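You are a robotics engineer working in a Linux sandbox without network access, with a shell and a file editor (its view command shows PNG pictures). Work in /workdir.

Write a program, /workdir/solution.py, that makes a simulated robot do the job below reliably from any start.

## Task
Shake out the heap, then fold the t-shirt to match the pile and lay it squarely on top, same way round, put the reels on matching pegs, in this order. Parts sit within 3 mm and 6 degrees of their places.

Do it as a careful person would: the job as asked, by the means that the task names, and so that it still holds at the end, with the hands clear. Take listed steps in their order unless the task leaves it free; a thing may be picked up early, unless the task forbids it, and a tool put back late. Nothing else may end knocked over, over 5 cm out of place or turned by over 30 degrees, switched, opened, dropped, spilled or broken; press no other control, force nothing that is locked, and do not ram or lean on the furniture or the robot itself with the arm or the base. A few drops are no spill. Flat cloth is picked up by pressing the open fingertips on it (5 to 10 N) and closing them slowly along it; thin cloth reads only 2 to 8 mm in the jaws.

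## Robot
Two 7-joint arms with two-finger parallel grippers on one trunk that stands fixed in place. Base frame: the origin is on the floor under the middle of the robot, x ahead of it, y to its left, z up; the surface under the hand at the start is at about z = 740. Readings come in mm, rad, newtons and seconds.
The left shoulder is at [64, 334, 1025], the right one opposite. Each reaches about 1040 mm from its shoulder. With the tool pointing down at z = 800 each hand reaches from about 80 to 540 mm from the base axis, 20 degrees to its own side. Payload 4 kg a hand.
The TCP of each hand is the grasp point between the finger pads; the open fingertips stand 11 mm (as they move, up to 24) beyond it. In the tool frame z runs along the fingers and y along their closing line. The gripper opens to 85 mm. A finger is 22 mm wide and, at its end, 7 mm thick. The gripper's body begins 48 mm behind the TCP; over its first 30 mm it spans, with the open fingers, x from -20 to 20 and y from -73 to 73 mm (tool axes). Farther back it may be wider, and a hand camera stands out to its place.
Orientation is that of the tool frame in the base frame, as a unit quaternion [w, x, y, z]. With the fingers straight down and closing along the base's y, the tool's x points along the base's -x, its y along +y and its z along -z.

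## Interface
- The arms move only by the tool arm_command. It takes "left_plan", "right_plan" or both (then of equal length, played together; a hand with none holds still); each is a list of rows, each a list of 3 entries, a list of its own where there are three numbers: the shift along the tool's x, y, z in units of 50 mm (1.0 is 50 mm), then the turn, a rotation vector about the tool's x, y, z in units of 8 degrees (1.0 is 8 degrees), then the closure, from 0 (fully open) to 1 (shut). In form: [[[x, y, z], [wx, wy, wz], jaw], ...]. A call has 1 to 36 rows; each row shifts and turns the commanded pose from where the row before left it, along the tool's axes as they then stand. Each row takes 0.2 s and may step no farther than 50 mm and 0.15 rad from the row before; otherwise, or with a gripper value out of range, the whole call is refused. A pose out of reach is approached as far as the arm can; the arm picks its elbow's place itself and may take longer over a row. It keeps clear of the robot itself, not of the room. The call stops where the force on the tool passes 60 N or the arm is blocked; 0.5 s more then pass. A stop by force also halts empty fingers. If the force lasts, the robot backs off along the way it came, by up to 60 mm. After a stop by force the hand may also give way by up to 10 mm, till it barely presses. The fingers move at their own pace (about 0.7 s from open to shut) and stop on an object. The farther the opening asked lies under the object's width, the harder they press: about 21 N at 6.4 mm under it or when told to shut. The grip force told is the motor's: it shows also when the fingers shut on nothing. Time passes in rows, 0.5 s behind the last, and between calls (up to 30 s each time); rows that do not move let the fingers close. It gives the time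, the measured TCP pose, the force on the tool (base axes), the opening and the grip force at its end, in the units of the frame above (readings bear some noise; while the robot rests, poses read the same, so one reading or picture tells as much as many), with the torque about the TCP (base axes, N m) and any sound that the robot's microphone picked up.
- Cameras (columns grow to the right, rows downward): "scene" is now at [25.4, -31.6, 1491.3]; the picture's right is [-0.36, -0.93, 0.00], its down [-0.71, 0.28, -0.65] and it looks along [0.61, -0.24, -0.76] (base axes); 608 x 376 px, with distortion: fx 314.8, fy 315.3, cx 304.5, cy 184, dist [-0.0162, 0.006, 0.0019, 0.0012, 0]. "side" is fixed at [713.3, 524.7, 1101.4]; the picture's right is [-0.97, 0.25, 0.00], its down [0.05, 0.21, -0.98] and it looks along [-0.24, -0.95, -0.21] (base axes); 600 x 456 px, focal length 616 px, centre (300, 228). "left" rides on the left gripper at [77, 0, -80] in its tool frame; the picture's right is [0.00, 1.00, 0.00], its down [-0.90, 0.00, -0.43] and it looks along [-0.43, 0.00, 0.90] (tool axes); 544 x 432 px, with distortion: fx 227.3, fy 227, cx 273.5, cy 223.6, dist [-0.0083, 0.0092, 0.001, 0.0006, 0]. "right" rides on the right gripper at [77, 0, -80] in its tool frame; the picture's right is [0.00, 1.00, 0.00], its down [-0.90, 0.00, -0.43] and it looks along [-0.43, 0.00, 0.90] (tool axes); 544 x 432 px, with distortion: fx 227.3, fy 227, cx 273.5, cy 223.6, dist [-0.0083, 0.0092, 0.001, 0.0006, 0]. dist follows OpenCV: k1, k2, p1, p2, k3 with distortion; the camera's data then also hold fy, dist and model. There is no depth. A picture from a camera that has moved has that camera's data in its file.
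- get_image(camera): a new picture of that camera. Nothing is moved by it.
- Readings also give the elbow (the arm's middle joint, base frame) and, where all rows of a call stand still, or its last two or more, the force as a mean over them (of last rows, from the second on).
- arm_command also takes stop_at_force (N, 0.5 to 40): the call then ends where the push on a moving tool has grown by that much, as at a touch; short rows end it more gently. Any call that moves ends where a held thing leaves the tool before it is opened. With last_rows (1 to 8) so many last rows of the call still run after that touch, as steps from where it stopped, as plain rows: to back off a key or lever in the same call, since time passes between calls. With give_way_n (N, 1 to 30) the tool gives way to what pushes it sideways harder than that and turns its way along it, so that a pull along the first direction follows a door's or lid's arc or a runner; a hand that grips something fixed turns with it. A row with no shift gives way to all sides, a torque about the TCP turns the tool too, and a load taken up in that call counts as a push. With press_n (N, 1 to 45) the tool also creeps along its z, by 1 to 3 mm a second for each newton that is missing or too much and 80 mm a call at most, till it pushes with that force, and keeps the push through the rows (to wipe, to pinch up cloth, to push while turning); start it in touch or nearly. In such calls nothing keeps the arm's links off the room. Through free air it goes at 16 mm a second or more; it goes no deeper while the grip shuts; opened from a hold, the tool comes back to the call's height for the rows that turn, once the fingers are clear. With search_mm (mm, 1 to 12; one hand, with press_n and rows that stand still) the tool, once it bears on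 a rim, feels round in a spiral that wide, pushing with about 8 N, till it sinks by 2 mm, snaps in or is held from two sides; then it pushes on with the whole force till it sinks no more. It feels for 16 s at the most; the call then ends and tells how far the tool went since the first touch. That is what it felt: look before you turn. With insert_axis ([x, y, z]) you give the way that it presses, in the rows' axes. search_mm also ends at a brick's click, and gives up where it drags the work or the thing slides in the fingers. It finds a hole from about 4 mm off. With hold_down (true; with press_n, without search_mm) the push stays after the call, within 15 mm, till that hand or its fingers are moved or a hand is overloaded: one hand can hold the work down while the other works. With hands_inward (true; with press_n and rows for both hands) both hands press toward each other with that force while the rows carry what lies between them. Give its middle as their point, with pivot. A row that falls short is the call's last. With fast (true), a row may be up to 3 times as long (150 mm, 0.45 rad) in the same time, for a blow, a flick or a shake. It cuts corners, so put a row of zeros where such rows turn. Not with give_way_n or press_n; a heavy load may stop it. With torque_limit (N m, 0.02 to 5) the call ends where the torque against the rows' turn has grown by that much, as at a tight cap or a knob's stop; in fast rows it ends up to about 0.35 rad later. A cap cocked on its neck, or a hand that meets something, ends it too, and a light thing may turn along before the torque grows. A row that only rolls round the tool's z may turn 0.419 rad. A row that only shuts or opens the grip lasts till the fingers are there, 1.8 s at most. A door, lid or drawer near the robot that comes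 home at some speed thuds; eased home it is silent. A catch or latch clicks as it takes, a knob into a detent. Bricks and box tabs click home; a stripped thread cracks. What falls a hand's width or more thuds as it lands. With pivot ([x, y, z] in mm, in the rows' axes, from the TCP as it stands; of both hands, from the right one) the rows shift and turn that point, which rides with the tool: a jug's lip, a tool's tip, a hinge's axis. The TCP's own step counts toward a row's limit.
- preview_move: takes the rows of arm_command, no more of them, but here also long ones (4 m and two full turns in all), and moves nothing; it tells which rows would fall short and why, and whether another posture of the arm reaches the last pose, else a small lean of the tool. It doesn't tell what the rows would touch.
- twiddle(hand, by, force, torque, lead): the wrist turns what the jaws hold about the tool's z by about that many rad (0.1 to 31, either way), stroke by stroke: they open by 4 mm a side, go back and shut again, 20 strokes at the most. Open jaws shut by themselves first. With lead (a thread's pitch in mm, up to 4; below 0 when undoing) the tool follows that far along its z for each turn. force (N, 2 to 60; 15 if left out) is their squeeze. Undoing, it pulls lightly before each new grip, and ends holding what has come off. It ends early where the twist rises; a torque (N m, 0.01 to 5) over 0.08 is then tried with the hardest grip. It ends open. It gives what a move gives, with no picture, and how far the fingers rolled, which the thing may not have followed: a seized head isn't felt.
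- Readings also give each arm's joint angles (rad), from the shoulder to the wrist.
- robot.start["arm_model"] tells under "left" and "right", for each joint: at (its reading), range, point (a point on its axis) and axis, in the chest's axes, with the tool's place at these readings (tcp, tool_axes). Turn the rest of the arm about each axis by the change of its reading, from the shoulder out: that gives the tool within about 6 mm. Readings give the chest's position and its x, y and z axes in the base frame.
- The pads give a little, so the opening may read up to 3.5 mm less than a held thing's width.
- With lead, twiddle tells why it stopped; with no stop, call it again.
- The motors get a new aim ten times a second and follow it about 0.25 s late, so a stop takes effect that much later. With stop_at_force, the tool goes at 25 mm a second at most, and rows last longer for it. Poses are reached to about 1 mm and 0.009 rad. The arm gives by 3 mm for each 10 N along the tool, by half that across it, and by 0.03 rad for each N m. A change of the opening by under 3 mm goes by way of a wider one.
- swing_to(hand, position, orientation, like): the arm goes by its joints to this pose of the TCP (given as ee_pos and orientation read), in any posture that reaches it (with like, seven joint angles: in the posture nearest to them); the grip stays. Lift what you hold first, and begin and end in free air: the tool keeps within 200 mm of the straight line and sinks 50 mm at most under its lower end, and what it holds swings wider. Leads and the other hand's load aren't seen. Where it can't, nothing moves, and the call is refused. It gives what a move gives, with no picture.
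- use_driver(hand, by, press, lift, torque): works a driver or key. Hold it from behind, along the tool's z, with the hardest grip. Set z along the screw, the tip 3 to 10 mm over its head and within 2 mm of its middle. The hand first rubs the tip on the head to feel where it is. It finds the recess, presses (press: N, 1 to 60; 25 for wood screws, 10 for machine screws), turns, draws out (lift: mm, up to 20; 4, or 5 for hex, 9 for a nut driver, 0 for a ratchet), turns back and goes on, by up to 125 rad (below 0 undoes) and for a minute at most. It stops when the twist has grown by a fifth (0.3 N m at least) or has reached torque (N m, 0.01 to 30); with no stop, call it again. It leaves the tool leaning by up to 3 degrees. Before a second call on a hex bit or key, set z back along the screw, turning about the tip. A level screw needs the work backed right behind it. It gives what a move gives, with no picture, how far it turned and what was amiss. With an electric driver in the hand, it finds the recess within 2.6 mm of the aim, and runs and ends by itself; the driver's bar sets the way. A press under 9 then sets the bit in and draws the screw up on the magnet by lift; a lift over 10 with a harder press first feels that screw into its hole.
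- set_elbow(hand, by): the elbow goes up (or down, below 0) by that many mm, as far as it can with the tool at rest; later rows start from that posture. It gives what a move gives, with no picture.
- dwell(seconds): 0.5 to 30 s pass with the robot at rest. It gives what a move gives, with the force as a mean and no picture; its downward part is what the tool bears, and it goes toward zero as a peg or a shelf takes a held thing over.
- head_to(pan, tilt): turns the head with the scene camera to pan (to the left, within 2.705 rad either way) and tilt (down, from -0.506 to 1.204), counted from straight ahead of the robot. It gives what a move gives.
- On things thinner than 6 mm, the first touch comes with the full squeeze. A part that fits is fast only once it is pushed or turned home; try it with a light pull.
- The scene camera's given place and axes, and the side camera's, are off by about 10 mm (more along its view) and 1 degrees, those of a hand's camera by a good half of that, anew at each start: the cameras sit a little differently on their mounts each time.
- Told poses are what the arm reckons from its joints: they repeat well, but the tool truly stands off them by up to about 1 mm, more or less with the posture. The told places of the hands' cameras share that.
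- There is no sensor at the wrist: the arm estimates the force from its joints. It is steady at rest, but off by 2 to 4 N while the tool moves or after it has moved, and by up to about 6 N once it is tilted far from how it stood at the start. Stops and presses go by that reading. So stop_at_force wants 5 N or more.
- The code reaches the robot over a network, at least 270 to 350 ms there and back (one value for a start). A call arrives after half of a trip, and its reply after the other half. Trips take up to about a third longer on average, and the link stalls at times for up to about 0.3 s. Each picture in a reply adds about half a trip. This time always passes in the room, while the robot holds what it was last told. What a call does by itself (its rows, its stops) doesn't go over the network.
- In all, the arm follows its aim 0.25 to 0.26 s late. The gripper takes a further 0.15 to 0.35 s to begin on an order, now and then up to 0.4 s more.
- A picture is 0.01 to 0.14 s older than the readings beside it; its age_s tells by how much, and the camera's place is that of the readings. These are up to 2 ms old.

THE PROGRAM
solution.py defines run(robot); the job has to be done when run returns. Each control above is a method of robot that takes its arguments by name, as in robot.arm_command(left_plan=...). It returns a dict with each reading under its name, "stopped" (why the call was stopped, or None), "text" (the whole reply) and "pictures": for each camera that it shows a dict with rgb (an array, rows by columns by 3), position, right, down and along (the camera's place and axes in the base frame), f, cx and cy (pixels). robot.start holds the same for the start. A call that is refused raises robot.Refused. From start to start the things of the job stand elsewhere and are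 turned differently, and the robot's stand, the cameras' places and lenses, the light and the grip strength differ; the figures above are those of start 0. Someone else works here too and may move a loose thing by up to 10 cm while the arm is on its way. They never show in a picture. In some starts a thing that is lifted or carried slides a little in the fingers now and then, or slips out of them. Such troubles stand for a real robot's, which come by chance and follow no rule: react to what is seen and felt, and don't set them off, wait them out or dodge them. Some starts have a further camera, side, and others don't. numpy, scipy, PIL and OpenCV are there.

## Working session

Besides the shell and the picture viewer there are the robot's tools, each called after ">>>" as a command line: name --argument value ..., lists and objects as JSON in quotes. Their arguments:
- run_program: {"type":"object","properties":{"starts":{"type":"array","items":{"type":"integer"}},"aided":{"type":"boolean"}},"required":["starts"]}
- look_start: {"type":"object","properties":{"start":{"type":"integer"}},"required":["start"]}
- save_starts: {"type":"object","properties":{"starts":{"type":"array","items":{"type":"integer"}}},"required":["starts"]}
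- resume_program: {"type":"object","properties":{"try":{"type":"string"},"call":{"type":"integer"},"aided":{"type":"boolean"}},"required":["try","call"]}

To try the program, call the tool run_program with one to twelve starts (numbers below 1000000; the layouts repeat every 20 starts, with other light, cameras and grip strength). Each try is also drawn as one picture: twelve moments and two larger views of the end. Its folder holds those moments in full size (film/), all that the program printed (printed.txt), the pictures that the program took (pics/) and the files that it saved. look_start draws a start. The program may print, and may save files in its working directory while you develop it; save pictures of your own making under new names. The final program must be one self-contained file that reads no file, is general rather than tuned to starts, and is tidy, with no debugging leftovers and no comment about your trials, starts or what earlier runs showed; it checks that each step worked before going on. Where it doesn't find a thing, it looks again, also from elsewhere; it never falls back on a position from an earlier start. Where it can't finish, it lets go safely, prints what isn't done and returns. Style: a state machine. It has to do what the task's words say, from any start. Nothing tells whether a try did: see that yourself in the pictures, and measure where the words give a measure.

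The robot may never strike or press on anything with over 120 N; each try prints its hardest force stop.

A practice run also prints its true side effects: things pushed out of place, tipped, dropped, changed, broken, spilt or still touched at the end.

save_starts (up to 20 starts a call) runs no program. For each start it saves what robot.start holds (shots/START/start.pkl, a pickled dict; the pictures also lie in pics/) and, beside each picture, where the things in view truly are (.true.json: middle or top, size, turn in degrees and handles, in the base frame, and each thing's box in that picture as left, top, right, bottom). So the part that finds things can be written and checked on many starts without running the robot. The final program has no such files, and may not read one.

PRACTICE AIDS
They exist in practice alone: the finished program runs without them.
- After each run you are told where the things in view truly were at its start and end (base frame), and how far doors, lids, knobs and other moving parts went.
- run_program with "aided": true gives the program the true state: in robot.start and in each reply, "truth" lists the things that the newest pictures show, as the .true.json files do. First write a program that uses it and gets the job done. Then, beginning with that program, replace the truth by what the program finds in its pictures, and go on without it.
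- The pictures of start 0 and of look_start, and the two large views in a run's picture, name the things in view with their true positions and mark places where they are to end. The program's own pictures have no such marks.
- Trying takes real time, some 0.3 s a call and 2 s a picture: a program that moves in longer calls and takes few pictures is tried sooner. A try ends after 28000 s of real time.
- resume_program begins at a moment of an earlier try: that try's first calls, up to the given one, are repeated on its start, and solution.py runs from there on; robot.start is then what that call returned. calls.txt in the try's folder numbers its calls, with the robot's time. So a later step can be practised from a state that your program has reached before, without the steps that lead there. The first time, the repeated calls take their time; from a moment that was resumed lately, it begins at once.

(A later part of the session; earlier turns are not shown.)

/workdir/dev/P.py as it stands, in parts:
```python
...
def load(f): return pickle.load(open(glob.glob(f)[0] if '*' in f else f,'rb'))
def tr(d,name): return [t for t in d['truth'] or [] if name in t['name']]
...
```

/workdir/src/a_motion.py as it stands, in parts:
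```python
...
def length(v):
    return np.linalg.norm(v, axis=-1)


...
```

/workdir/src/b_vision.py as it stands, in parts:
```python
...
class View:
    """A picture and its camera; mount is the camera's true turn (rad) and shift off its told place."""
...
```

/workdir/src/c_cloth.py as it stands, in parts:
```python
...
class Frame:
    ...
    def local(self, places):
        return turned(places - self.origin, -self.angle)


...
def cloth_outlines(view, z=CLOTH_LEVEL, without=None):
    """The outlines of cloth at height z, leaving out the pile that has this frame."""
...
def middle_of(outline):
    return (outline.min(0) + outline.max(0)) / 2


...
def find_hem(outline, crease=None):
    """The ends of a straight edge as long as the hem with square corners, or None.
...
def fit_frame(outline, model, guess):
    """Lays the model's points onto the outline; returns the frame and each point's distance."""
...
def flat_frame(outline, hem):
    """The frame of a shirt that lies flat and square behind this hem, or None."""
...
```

```bash
cd /workdir; cat src/f_reels.py; cat dev/exp9.py; cat dev/fake.py dev/t.py dev/m.py
```

```text
# ---------------------------------------------------------------------------------------------
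# Putting reels on pegs
# ---------------------------------------------------------------------------------------------

REEL_OPENING, GRIP_HEIGHT, GRIP_DEPTH = 48.0, 21.0, 12.0
SEATED_TOP = BOARD_TOP + REEL_HEIGHT
CARRY_RISE = BOARD_TOP + REEL_HEIGHT + 10 - TABLE


def reel_pose(place, foot, tilt, yaws):
    """Poses that hold an upright reel standing at this place and height, leaning along the yaw."""
    yaws = np.asarray(yaws, float)[..., None]
    poses = np.concatenate([vec(place, foot + GRIP_HEIGHT) + 0 * yaws, tilt * towards(yaws[..., 0]), yaws], -1)
    poses[..., :3] += GRIP_DEPTH * rotation_of(poses).apply([0, 0, 1])
    return poses


def plan_reel_grip(place, peg, others):
    """The lean and the yaws at both ends that keep the arm in reach and the fingers off other things."""
    best = None
    for tilt in (0, 8, -8, 15, -15, 19, -19, 24, -24):
        ends = []
        for end in (place, peg):
            yaws = bearing(end - SHOULDER[RIGHT][:2]) + np.arange(-130, 131, 10)
            cost = arm_shape(RIGHT, reel_pose(end, TABLE + CARRY_RISE, tilt, yaws))[1]
            near = others[length(others - end) > 12] - end
            for k, yaw in enumerate(yaws):
                outside = np.maximum(np.abs(turned(near, -yaw)) - (15, REEL_OPENING / 2 + 9), 0)
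                cost[k] += (max(REEL_RADIUS + 7 - length(outside).min(initial=99), 0) / 2) ** 2
            ends.append((yaws, cost))
        (picks, pick_cost), (puts, put_cost) = ends
        total = pick_cost[:, None] + put_cost + ((picks[:, None] - puts) / 50) ** 2 + (tilt / 15) ** 2
        i, j = np.unravel_index(np.argmin(total), total.shape)
        if best is None or total[i, j] < best[0]:
            best = total[i, j], tilt, picks[i], puts[j]
    return best[1:]


class ReelWork:
    """Finds pegs and reels and moves one reel at a time, with the right hand."""

    def __init__(self, arms, eyes, middle):
        self.arms, self.eyes, self.middle = arms, eyes, middle
        self.pegs = np.zeros((0, 3))
        self.reels = np.zeros((0, 3))

    def find_pegs(self):
        for place in [self.middle + (110, 0)] + SEARCH_PLACES:
            rough = peg_discs(self.eyes.look(RIGHT, vec(place, BOARD_TOP), 230), TABLE_GRID)
            if len(rough) < 2:
                continue
            board = vec(rough[:, :2].mean(0), BOARD_TOP)
            outward = bearing(board - SHOULDER[RIGHT])
            found = [peg_discs(self.eyes.look(RIGHT, board, 115, yaws=[outward + turn]), Grid.around(board, 170, 1.5))
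                     for turn in (-25, 60)]
            self.pegs = merged(np.vstack(found), 8)
            if len(self.pegs) >= len(rough):
                return
        raise Setback("the pegs were not found")

    def find_reels(self, wanted):
        """Looks for the reels that still stand on the table, from more places while hues are missing."""
        holes, views = np.zeros((0, 2)), []
        stances = [(self.middle, (0, -22)), (self.middle, (24, 0))] + [(p, (10, -10)) for p in SEARCH_PLACES]
        for count, (place, lean) in enumerate(stances):
            views.append(self.eyes.look(RIGHT, vec(place, REEL_TOP), 190, lean=lean))
            holes = np.vstack([holes, reel_holes(views[-1], TABLE_GRID)])
            places = [p for p in merged(holes, 14) if length(self.pegs[:, :2] - p).min() > 28]
            wool = [sum(wool_chroma(view, p) for view in views) for p in places]
            self.reels = np.reshape([vec(p, bearing(w)) for p, w in zip(places, wool)], (-1, 3))
            if count and all(self.reel_for(peg) is not None for peg in wanted):
                return

    def reel_for(self, peg):
        """The index of the reel whose hue is nearest to this peg's, and nearer to it than to any other."""
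        gaps = np.abs(wrap(self.reels[:, None, 2] - self.pegs[:, 2]))
        fitting = [k for k in np.argsort(gaps[:, peg]) if gaps[k].argmin() == peg and gaps[k, peg] < 25]
        return fitting[0] if fitting else None

    def hole_near(self, place, z, reach):
        holes = reel_holes(self.eyes.view(RIGHT), Grid.around(place, 45, 1.0), z)
        holes = holes[length(holes - place) < reach]
        return holes[0] if len(holes) else None

    def pick(self, index, peg):
        """Takes up a reel; returns the pose that would seat it on the peg."""
        arms, place, target = self.arms, self.reels[index, :2], self.pegs[peg, :2]
        tilt, yaw, put_yaw = plan_reel_grip(place, target, np.vstack([self.reels, self.pegs])[:, :2])
        arms.travel(RIGHT, reel_pose(place, TABLE + 110, tilt, yaw))
        arms.move({RIGHT: reel_pose(place, TABLE + 48, tilt, yaw), "open": REEL_OPENING, "rows": 3})
        place = self.hole_near(place, REEL_TOP, 8)
        if place is None:
            raise Setback("the reel is not where it was")
        if arms.move({RIGHT: reel_pose(place, TABLE + 36, tilt, yaw)}, {RIGHT: reel_pose(place, TABLE, tilt, yaw)},
                     stop_at_force=8):
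            raise Setback("the fingers met something beside the reel")
        arms.move({RIGHT: None, "open": 0, "rows": 2})
        if abs(arms.width(RIGHT) - 2 * REEL_RADIUS + 2) > 4:
            raise Setback("the fingers did not close on the reel")
        self.reels = np.delete(self.reels, index, 0)
        self.hover = reel_pose(target, TABLE + CARRY_RISE, tilt, put_yaw)
        if arms.move({RIGHT: reel_pose(place, TABLE + CARRY_RISE, tilt, yaw), "rows": 2}, {RIGHT: self.hover}):
            raise Setback("the reel was lost on the way")

    def put(self, peg):
        arms, target = self.arms, self.pegs[peg, :2]
        hole = self.hole_near(target, REEL_TOP + CARRY_RISE, 15)
        if hole is None:
            raise Setback("the reel does not show in the hand")
        above = arms.pose(RIGHT) + vec(target - hole, 0, 0, 0, 0)
        seated = above - vec(0, 0, TABLE + CARRY_RISE - BOARD_TOP - 0.5, 0, 0, 0)
        arms.move({RIGHT: above, "rows": 2}, {RIGHT: seated}, stop_at_force=8)
        if arms.pose(RIGHT)[2] > seated[2] + 16:
            down = arms.rotation(RIGHT).inv().apply([0, 0, -1]).tolist()
            arms.move({RIGHT: None, "rows": 3}, press_n=8, search_mm=6, insert_axis=down)
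        if arms.pose(RIGHT)[2] > seated[2] + 16:
            raise Setback("the reel did not go onto its peg")
        self.let_go()

    def let_go(self):
        self.arms.set_opening([RIGHT], REEL_OPENING - 4)
        self.arms.move({**shifted(self.arms.poses([RIGHT]), 0, 0, 62), "rows": 3})


def merged(rows, reach):
    """Averages the rows whose first two entries lie within reach of each other."""
    groups = []
    for row in rows:
        group = next((g for g in groups if length(g[0][:2] - row[:2]) < reach), None)
        if group is None:
            groups.append([row])
        else:
            group.append(row)
    return np.reshape([np.median(group, 0) for group in groups], (-1, rows.shape[1]))
def run(robot):
    spy=Spy(robot); spy.cloth=False; a=Arms(spy); e=Eyes(a); a.rest(LEFT)
    mid=e.calibrate(); log('mount',e.mounts[RIGHT].round(3)); pickle.dump(e.mounts[RIGHT],open('mount.pkl','wb'))
    w=ReelWork(a,e,mid); w.find_pegs(); log('pegs',w.pegs.round(1).tolist())
    todo=list(np.argsort(-length(w.pegs[:,:2]-SHOULDER[RIGHT][:2]))); w.find_reels(todo); log('reels',w.reels.round(1).tolist()); fails=0
    while todo and fails<4:
        try:
            k=w.reel_for(todo[0])
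            if k is None: raise Setback('no reel')
            w.pick(k,todo[0]); log('  held',[ (t['name'][:3],t['centre'],t['tilt']) for t in spy.truth if 'reel' in t['name'] and t['centre'][2]>790]); w.put(todo[0]); todo.pop(0)
        except Setback as x:
            log('SETBACK',x,[(t['name'][:3],t['centre'],t['tilt']) for t in spy.truth if 'reel' in t['name']]); fails+=1; e.view(RIGHT); w.let_go(); w.find_reels(todo)
    for d,ln in ((120,(14,0)),(150,(20,-20))): e.look(RIGHT,vec(w.pegs[:,:2].mean(0),SEATED_TOP),d,lean=ln)
    log('END',[(t['name'][:3],t['centre'],t['tilt']) for t in spy.truth if 'reel' in t['name']]); a.rest(RIGHT)
# kinematic stand-in for catching slips of the pen before a real run
import pickle,numpy as np,copy
from scipy.spatial.transform import Rotation as Rot
class Fake:
    class Refused(Exception): pass
    def __init__(s,truths,pic):
        s.start=pickle.load(open('/workdir/shots/12/start.pkl','rb')); s.r=dict(s.start); s.truths=truths; s.pic=pic; s.start['truth']=truths(0); s.k=0
    def arm_command(s,**k):
        r=dict(s.r); r['stopped']=None; r['text']=''
        for h in('left','right'):
            if h+'_plan' in k:
                p=np.array(r[h+'_ee_pos'],float); q=r[h+'_orientation']; R=Rot.from_quat([*q[1:],q[0]]); m=3 if k.get('fast') else 1
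                assert len(k[h+'_plan'])<=36
                for sh,t,j in k[h+'_plan']:
                    assert np.linalg.norm(sh)<=m and np.linalg.norm(t)*8<=np.degrees(0.15*m),(sh,t)
                    p=p+R.apply(np.array(sh)*50); R=R*Rot.from_rotvec(np.radians(np.array(t)*8))
                q=R.as_quat(); r[h+'_ee_pos']=p.tolist(); r[h+'_orientation']=[q[3],*q[:3]]; r[h+'_grip_width']=max(3,85*(1-j)); n=len(k[h+'_plan'])
        r['clock']=round(r['clock']+0.2*n+0.9,1); r['truth']=s.truths(s.k); s.r=r; return r
    def swing_to(s,hand,position,orientation,like=None):
        s.r=dict(s.r); s.r[hand+'_ee_pos']=position; s.r[hand+'_orientation']=orientation; return s.r
    def head_to(s,**k): return s.r
    def get_image(s,camera): s.k+=1; return dict(s.r,pictures={camera:s.pic},truth=s.truths(s.k))
from P import *
from fake import Fake
def log(*a): print('   ',*a)
exec(open('/workdir/dev/exp10.py').read())
M=pickle.load(open('/workdir/dev/mounts.pkl','rb'))
_pg=plan_grips
def plan_grips(*a,**k):
    t=time.time(); r=_pg(*a,**k); print('   plan',round(r[1],1),f'{time.time()-t:.2f}s',[' '.join(f"{h[0]}{np.round(p[3:]).astype(int).tolist()}" for h,p in r[0][i].items()) for i in (0,len(r[0])//2,-1)]); return r
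import P; P.plan_grips=plan_grips
def setup(s,tag,scene=1):
    d=load(f'/workdir/runs/008_start{s}/p*_right_{tag}.pkl'); pics={'right':d['pic'],'scene':load(f'/workdir/runs/008_start{scene}/p*_scene_hem0hang.pkl')['pic']}
    fk=Fake(lambda k:None,None); fk.get_image=lambda camera:dict(fk.r,pictures={camera:pics[camera]})
    a=Arms(fk); e=Eyes(a); e.mounts[RIGHT]=M[f'008_start{s}']; w=ShirtWork(a,e); w.lane=-80; w.expected=vec(450,-100); w.pile=Frame((530,300),180); w.survey(); print(s,tag,w.hem is not None,bool(w.frame),w.front_up); return w
w=setup(0,'heap'); w.shake_by_one_tip(); print(w.held,w.arms.readings['clock'])
w=setup(1,'heap'); w.shake_by_one_tip()
w=setup(6,'strip1'); w.held=[vec(320,-30)]; print(w.opposite_tips()); w.shake_by_two_tips(longest_span(w.outline))
w=setup(4,'diag'); w.held=[vec(270,110),vec(270,-300)]; t=w.opposite_tips(); print(t); w.shake_by_two_tips(t)
w=setup(6,'diag'); w.hang_by_hem(False)
w=setup(3,'diag',3); 
_s=settle
def settle(*a,**k):
    r=_s(*a,**k)
    if 'before' in k: print('      ',round(r[1],1),{h[0]:p.round().tolist() for h,p in r[0].items()})
    return r
P.settle=settle; P.plan_grips=lambda *a,**k:_pg(*a,**k); w.hang_by_hem(False); P.settle=_s; P.plan_grips=plan_grips
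w=setup(6,'diag'); w.outline=turned(w.outline-(515,-110),90)+(470,90); w.hem=find_hem(w.outline); w.hang_by_hem(False)
w=setup(2,'hem1'); w.outline=w.outline+(15,30); w.hem=find_hem(w.outline); w.frame=f=flat_frame(w.outline,w.hem); o=w.outline
for sd in (1,-1):
    w.frame=f; w.outline=o
    try: w.fold_side(sd)
    except Setback as x: print(x)
for opt in (1,2):
    w.frame=f; l=f.local(o); l[:,1]=np.clip(l[:,1],-85,85); w.outline=f.place(l[:,:1],l[:,1:]); half_fold(w,opt)
w.frame=Frame((690,-80),180); w.outline=w.frame.place(*np.array([(0,-86),(195,86.)]).T[:,:,None]); stack(w,1,0,0)
from P import *
# m.py out cols res x0:x1:y0:y1 files  (ortho views of right-hand pictures, mount taken from the run)
import os
out,cols,res=sys.argv[1],int(sys.argv[2]),float(sys.argv[3]); x0,x1,y0,y1=map(float,sys.argv[4].split(':')[:4]); ims=[]
for f in sys.argv[5:]:
    d=load(f); mf=os.path.dirname(f)+'/mount.pkl'; g=Grid((x0,y0),(x1,y1),res)
    if '_right_' in f:
        v=View(d['pic'],load(mf) if os.path.exists(mf) else np.zeros(6)); im=np.ascontiguousarray(v.plan(v.rgb,g,746)[::-1,::-1]); px=lambda p:(int((y1-p[1])/res),int((x1-p[0])/res))
    else:
        v=View(d['pic']); t=tr(d,'mended'); c=np.array(t[0]['centre']) if t else vec(500,0,800); u=v.pixels(c); h,w=g.shape; s=w/(v.focal[0]*480/length(c-v.place))
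        im=cv2.warpAffine(v.rgb,np.array([[s,0,w/2-s*u[0]],[0,s,h/2-s*u[1]]]),(w,h),flags=cv2.INTER_CUBIC); px=lambda p:tuple(((v.pixels(np.array(p))-u)*s+(w/2,h/2)).astype(int).tolist())
    im=np.clip(im.astype(float)*150/np.percentile(im,75).clip(60),0,255).astype(np.uint8)
    for t in tr(d,'mended'):
        for p,n in zip(t['own_corners'],'HhSs'): cv2.circle(im,px(p),2,(255,0,0),-1)
    cv2.putText(im,f.split('start')[1].split('_')[0],(3,12),0,0.45,(255,255,0)); ims.append(im)
mosaic(ims,cols,out)
```

```bash
cd /workdir; cat dev/P.py; ls runs/010_start12; tail -n 32 runs/010_start12/log.txt | cut -c1-260; cat shots/12/pics/*scene.true.json | head -c 3500
```

```text
import glob,pickle,time,sys
for f in sorted(glob.glob('/workdir/src/[a-z]_*.py')): exec(compile(open(f).read(),f,'exec'))
def load(f): return pickle.load(open(glob.glob(f)[0] if '*' in f else f,'rb'))
def tr(d,name): return [t for t in d['truth'] or [] if name in t['name']]
def mosaic(ims,cols,out):
    h=max(i.shape[0] for i in ims); w=max(i.shape[1] for i in ims); o=np.zeros((h*((len(ims)-1)//cols+1),w*cols,3),np.uint8)
    for k,i in enumerate(ims): o[k//cols*h:k//cols*h+i.shape[0],k%cols*w:k%cols*w+i.shape[1]]=i
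    cv2.imwrite(out,o[:,:,::-1])
calls.pk
calls.txt
film
film.png
log.txt
mount.pkl
p01_right_calibrate.pkl
p02_right_calibrate.pkl
p03_right_calibrate.pkl
p04_right_calibrate.pkl
p05_right_calibrate.pkl
p06_scene_<module>.pkl
p07_right_view_of_pile.pkl
p08_right_look_at_shirt.pkl
p09_right_look_at_shirt.pkl
p10_right_look_at_shirt.pkl
p11_right_look_at_shirt.pkl
p12_right_look_at_shirt.pkl
p13_scene_<module>.pkl
p14_right_look_at_shirt.pkl
p15_right_look_at_shirt.pkl
p16_scene__run_code.pkl
pics
printed.txt
solution.py
#82 t=229.0 R937 pinch<hang_by_hem l:585,87,768 w2.0 F2,-2,3 e2 r:589,-174,767 w3.3 F-1,2,1 e-3  | 595,90,741 584,-181,748 348,-271,752 362,165,748 431,-56,746 o0.69 z768
#83 t=231.4 R971 carry<hang_by_hem l:430,80,1174 w2.0 F0,0,0 e3 r:430,-180,1172 w3.3 F1,1,-2 e-3  | 439,83,1144 425,-187,1154 378,-245,859 420,111,840 388,-66,799 o0.24 z1162
#84 p13_scene_<module>.pkl
#85 t=236.1 R1028 carry<lay_from_pair l:675,79,773 w2.0 F-1,-1,0 e3 r:674,-181,774 w3.3 F0,2,0 e-4  | 683,84,743 670,-187,756 382,-219,744 424,97,741 319,-61,743 o0.88 z773
#86 t=237.7 R1045 set_opening<release l:674,80,773 w40.0 F0,0,1 e3 r:676,-181,774 w40.0 F0,0,-1 e-4  | 686,83,742 687,-184,760 383,-219,744 424,97,741 319,-61,743 o0.9 z773
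#87 t=239.9 R1054 release<lay_from_pair l:697,92,949 w40.0 F0,1,0 e6 r:694,-194,949 w40.0 F1,0,1 e-5  | 686,83,742 695,-186,749 383,-219,744 424,97,741 319,-61,743 o0.9 z773
#88 t=244.1 R1059 travel<rest l:440,471,985 w40.0 F2,1,1 e1  | 686,83,742 695,-186,749 383,-219,744 424,97,741 319,-61,743 o0.9 z773
#89 t=248.3 R1064 travel<look r:504,-51,1155 w40.0 F1,1,0 e-1  | 686,83,742 695,-186,749 383,-219,744 424,97,741 319,-61,743 o0.9 z773
#90 t=249.9 R1065 set_opening<look r:505,-51,1154 w84.7 F1,1,0 e-1  | 686,83,742 695,-186,749 383,-219,744 424,97,741 319,-61,743 o0.9 z773
#91 p14_right_look_at_shirt.pkl
==STEP
#92 t=253.5 R1071 travel<pinch r:666,92,884 w84.7 F0,0,-1 e-3  | 686,83,742 695,-186,749 383,-219,744 424,97,741 319,-61,743 o0.9 z773
#93 t=256.9 R1074 travel<pinch l:386,108,884 w40.0 F1,0,2 e1  | 686,83,742 695,-186,749 383,-219,744 424,97,741 319,-61,743 o0.9 z773
#94 t=258.5 R1080 pinch<fold_side l:387,108,786 w36.1 F-1,0,0 e2 r:666,92,787 w36.3 F0,1,0 e-1  | 686,83,742 695,-186,749 383,-219,744 424,97,741 319,-61,743 o0.9 z773
#95 t=260.5 R1098 pinch<fold_side l:387,108,767 w36.1 F1,1,3 e1 stopped in row 3 (left hand): F by as much as was asked; the c | 686,83,742 695,-186,749 383,-219,744 425,98,741 319,-61,744 o0.9 z773
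#96 t=262.5 R1114 pinch<fold_side r:666,92,767 w36.3 F1,0,2 e-1 stopped in row 3 (right hand): F by as much as was asked; the  | 686,83,742 695,-186,749 383,-219,744 425,98,741 319,-61,744 o0.9 z773
#97 t=264.2 R1130 pinch<fold_side l:386,108,769 w3.3 F0,0,3 e1 r:665,92,768 w2.4 F1,0,1 e-1  | 687,95,741 701,-170,747 393,-219,744 425,109,741 323,-54,743 o0.9 z773
#98 t=267.2 R1159 carry<fold_side l:385,-46,776 w2.9 F2,1,2 e-9 r:668,-41,778 w2.0 F-2,0,0 e-23  | 681,-16,753 701,-170,748 393,-219,744 411,-22,769 323,-55,743 o0.68 z773
#99 t=268.8 R1171 set_opening<release l:385,-46,776 w26.0 F2,1,1 e-9 r:668,-41,778 w26.0 F-2,0,0 e-24  | 679,-25,757 701,-170,748 393,-219,744 414,-16,778 323,-55,742 o0.68 z778
#100 t=271.3 R1179 release<fold_side l:383,-66,975 w26.0 F1,0,1 e-9 r:669,-62,975 w26.0 F-3,-1,0 e-21  | 679,-29,755 701,-170,748 393,-219,744 414,-16,777 323,-55,743 o0.68 z777
#101 t=276.8 R1183 travel<rest l:440,470,984 w26.0 F2,0,0 e1  | 679,-29,755 701,-170,748 393,-219,744 414,-16,777 323,-55,743 o0.68 z777
#102 t=279.2 R1185 travel<look r:503,-65,1094 w26.0 F0,0,-1 e-2  | 679,-29,755 701,-170,748 393,-219,744 414,-16,777 323,-55,743 o0.68 z777
#103 t=281.8 R1187 set_opening<look r:503,-65,1094 w85.1 F1,0,-1 e-2  | 679,-29,755 701,-170,748 393,-219,744 414,-16,777 323,-55,743 o0.68 z777
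#104 p15_right_look_at_shirt.pkl
==STEP
#105 t=285.1 R1191 travel<pinch r:692,-172,884 w84.7 F0,0,0 e-3  | 679,-29,755 701,-170,748 393,-219,744 414,-16,777 323,-55,743 o0.68 z777
REFUSED swing_to it found no way there; nothing moved
#106 t=288.6 R1194 travel<pinch l:410,-154,895 w26.0 F0,0,1 e11  left hand out of reach, approached as far as the arm can: row 8 (row 8: the arm would meet the other arm; short by 4.0 mm and 0.0 rad) | 679,-29,755 701,-170,748 393,-219,744 414,-16,777 323,-55,
SETBACK a hand cannot get to the shirt
#107 p16_scene__run_code.pkl
#108 t=291.4 R1197 set_opening<release l:409,-154,895 w60.1 F1,0,1 e11 r:692,-172,884 w60.1 F0,0,-2 e-3  | 679,-29,755 701,-170,748 393,-219,744 414,-16,777 323,-55,743 o0.68 z777
#109 t=299.8 R1202 release<<module> l:408,-154,1060 w60.1 F1,1,0 e12 r:691,-172,1067 w60.1 F0,-1,0 e-93  left hand out of reach, approached as far as the arm can: row 5 (row 5: the arm would meet the other arm; short by 41.0 mm and 0.0 rad) right hand out of r
{"time_s": 0.0, "things": [{"name": "mended teal t-shirt", "centre": [557.0, -112.0, 773.0], "corners": [[469.0, -169.0, 748.0], [625.0, -191.0, 751.0], [661.0, -71.0, 743.0], [484.0, -36.0, 745.0]], "top_z": 852.0, "own_corners": [[459.0, -138.0, 742.0], [550.0, -150.0, 742.0], [630.0, -179.0, 743.0], [516.0, -44.0, 744.0]], "lies_open": 0.22, "neck": [659.0, -78.0, 749.0], "box": [202, 148, 262, 211]}, {"name": "blue darning wool reel", "centre": [500.0, -414.0, 758.0], "size": [34.0, 34.0, 36.0], "yaw": -110.0, "tilt": 0, "foot_top_z": [740.0, 776.0], "box": [320, 139, 332, 154]}, {"name": "green darning wool reel", "centre": [633.0, -567.0, 758.0], "size": [34.0, 34.0, 36.0], "yaw": -72.0, "tilt": 0, "foot_top_z": [740.0, 776.0], "box": [335, 96, 346, 111]}, {"name": "orange darning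 wool reel", "centre": [562.0, -413.0, 758.0], "size": [34.0, 34.0, 36.0], "yaw": -104.0, "tilt": 0, "foot_top_z": [740.0, 776.0], "box": [309, 126, 320, 142]}, {"name": "purple darning wool reel", "centre": [574.0, -509.0, 758.0], "size": [34.0, 34.0, 36.0], "yaw": -103.0, "tilt": 0, "foot_top_z": [740.0, 776.0], "box": [332, 113, 342, 128]}, {"name": "red darning wool reel", "centre": [638.0, -427.0, 758.0], "size": [34.0, 34.0, 36.0], "yaw": -87.0, "tilt": 0, "foot_top_z": [740.0, 776.0], "box": [300, 111, 310, 125]}, {"name": "yellow darning wool reel", "centre": [748.0, -552.0, 758.0], "size": [34.0, 34.0, 36.0], "yaw": -72.0, "tilt": 0, "foot_top_z": [740.0, 776.0], "box": [314, 79, 323, 93]}]}
```

View /workdir/start0/pics/000_scene.png

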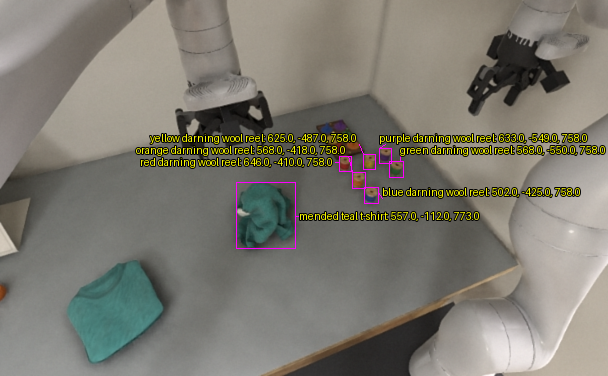

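```bash
cd /workdir/dev; fs=""; for s in 12 14 17 20; do fs="$fs $(ls ../runs/010_start$s/p*right_look_at_shirt.pkl | tail -2 | tr '\n' ' ')"; done; python3 m.py ../v/a.png 4 1.4 280:740:-330:170 $fs; python3 m.py ../v/b.png 2 0.6 400:780:130:480 ../runs/010_start12/p07* ../runs/010_start14/p07*
```

```text
(no output)
```

View /workdir/v/a.png

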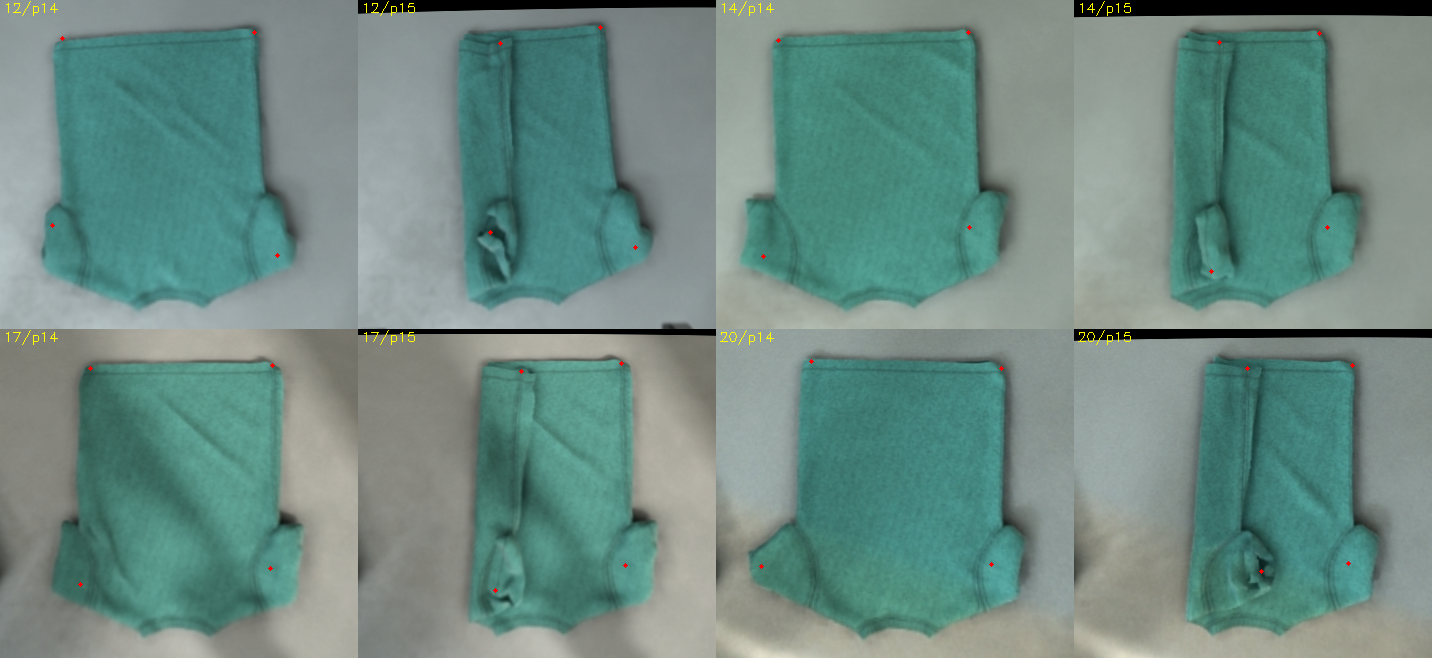

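View /workdir/v/b.png

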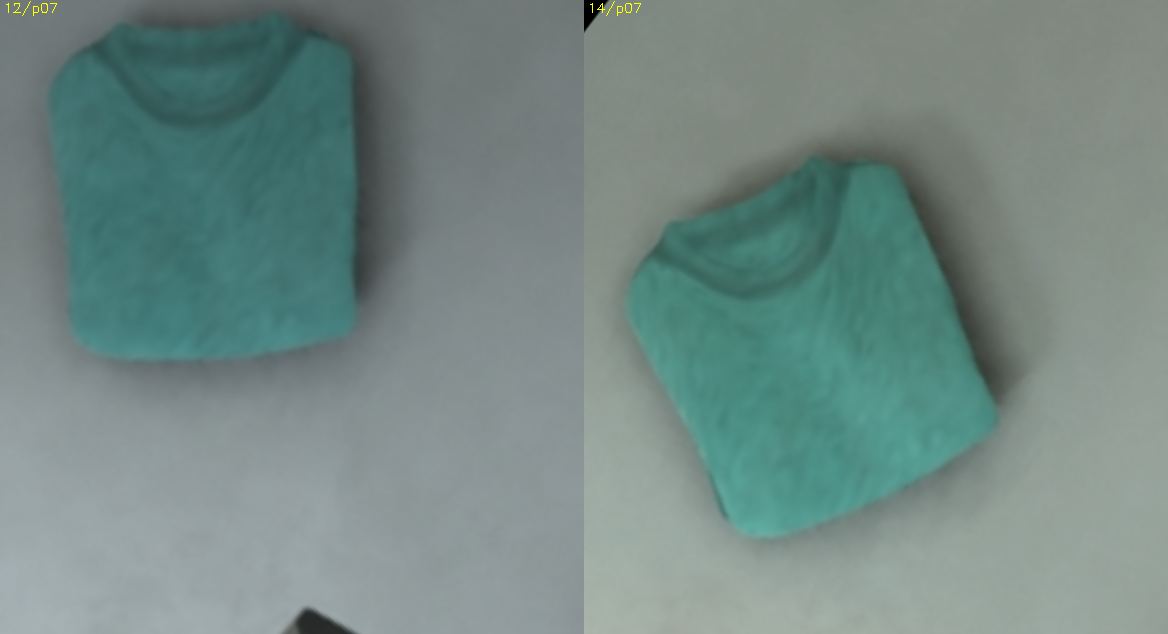

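```bash
cd /workdir/dev; cat > q.py <<'E'
from P import *
for s in range(12,24):
    fs=sorted(glob.glob(f'../runs/010_start{s}/p*right_look_at_shirt.pkl'))[-2:]; M=load(f'../runs/010_start{s}/mount.pkl')
    os_=[]
    for f in fs:
        d=load(f); v=View(d['pic'],M); o=min(cloth_outlines(v),key=lambda o:length(middle_of(o)-(500,-80))); os_.append(o)
    h=find_hem(os_[0]); f=flat_frame(os_[0],h) if h is not None else None
    if not f: print(s,'none'); continue
    l0=f.local(os_[0]); f2,g=fit_frame(os_[1],l0[l0[:,1]<55][::3],f); l=f2.local(os_[1])
    U=lambda l,sg:[int((l[np.abs(l[:,0]-d)<5,1]*sg).max()) for d in (45,70,110,150,200,280,365)]
    print(s,'flat+',U(l0,1),'flat-',U(l0,-1),'fold',U(l,1),'L',int(l0[:,0].max()),'shift',(f2.origin-f.origin).round(),round(f2.angle-f.angle,1),tr(d,'mended')[0]['top_z'])
E
python3 q.py
```

```text
12 flat+ [143, 173, 169, 163, 140, 144, 143] flat- [165, 178, 169, 160, 141, 142, 144] fold [79, 78, 75, 74, 73, 71, 63] L 388 shift [3. 3.] 1.7 777.0
13 flat+ [146, 198, 178, 156, 141, 145, 141] flat- [145, 169, 181, 183, 141, 140, 142] fold [120, 151, 183, 153, 100, 81, 70] L 387 shift [3. 5.] 1.0 775.0
14 flat+ [150, 194, 185, 184, 143, 143, 143] flat- [145, 167, 170, 181, 143, 141, 143] fold [86, 86, 80, 77, 76, 74, 65] L 389 shift [-0.  8.] 0.2 771.0
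15 flat+ [146, 174, 169, 154, 143, 146, 141] flat- [149, 169, 172, 181, 139, 139, 144] fold [87, 89, 87, 83, 83, 73, 65] L 387 shift [1. 2.] 0.9 778.0
16 none
17 flat+ [154, 176, 171, 163, 142, 141, 138] flat- [157, 167, 170, 172, 139, 142, 143] fold [88, 86, 81, 79, 79, 74, 67] L 387 shift [2. 3.] 1.2 778.0
18 flat+ [148, 194, 184, 167, 141, 140, 143] flat- [145, 167, 169, 172, 144, 143, 144] fold [86, 86, 84, 80, 76, 73, 67] L 390 shift [1. 9.] 0.5 770.0
19 flat+ [146, 182, 173, 161, 142, 145, 142] flat- [145, 167, 164, 156, 141, 142, 143] fold [87, 84, 83, 76, 75, 70, 60] L 385 shift [2. 2.] 1.9 775.0
20 flat+ [147, 200, 209, 167, 143, 143, 143] flat- [148, 170, 173, 172, 145, 145, 145] fold [85, 83, 80, 76, 75, 70, 64] L 390 shift [ 2. 10.] 0.4 770.0
21 flat+ [151, 183, 202, 156, 143, 143, 142] flat- [146, 168, 176, 185, 143, 142, 145] fold [84, 84, 80, 76, 74, 69, 61] L 389 shift [1. 6.] 0.9 771.0
22 none
23 flat+ [150, 180, 170, 153, 142, 143, 140] flat- [143, 175, 181, 184, 139, 140, 145] fold [87, 87, 85, 80, 80, 75, 66] L 389 shift [1. 3.] 1.4 771.0
```

```bash
cd /workdir/dev; fs=""; for s in 12 14 15 17 18 19 20 23; do fs="$fs $(ls ../runs/010_start$s/p*right_look_at_shirt.pkl | tail -1 | tr '\n' ' ')"; done; python3 m.py ../v/a.png 4 0.75 300:520:-170:80 $fs; ls ../runs/010_start12/film
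```

```text
00_0s.png
01_23s.png
02_42s.png
03_57s.png
04_77s.png
05_102s.png
06_136s.png
07_161s.png
08_194s.png
09_231s.png
10_258s.png
11_300s.png
```

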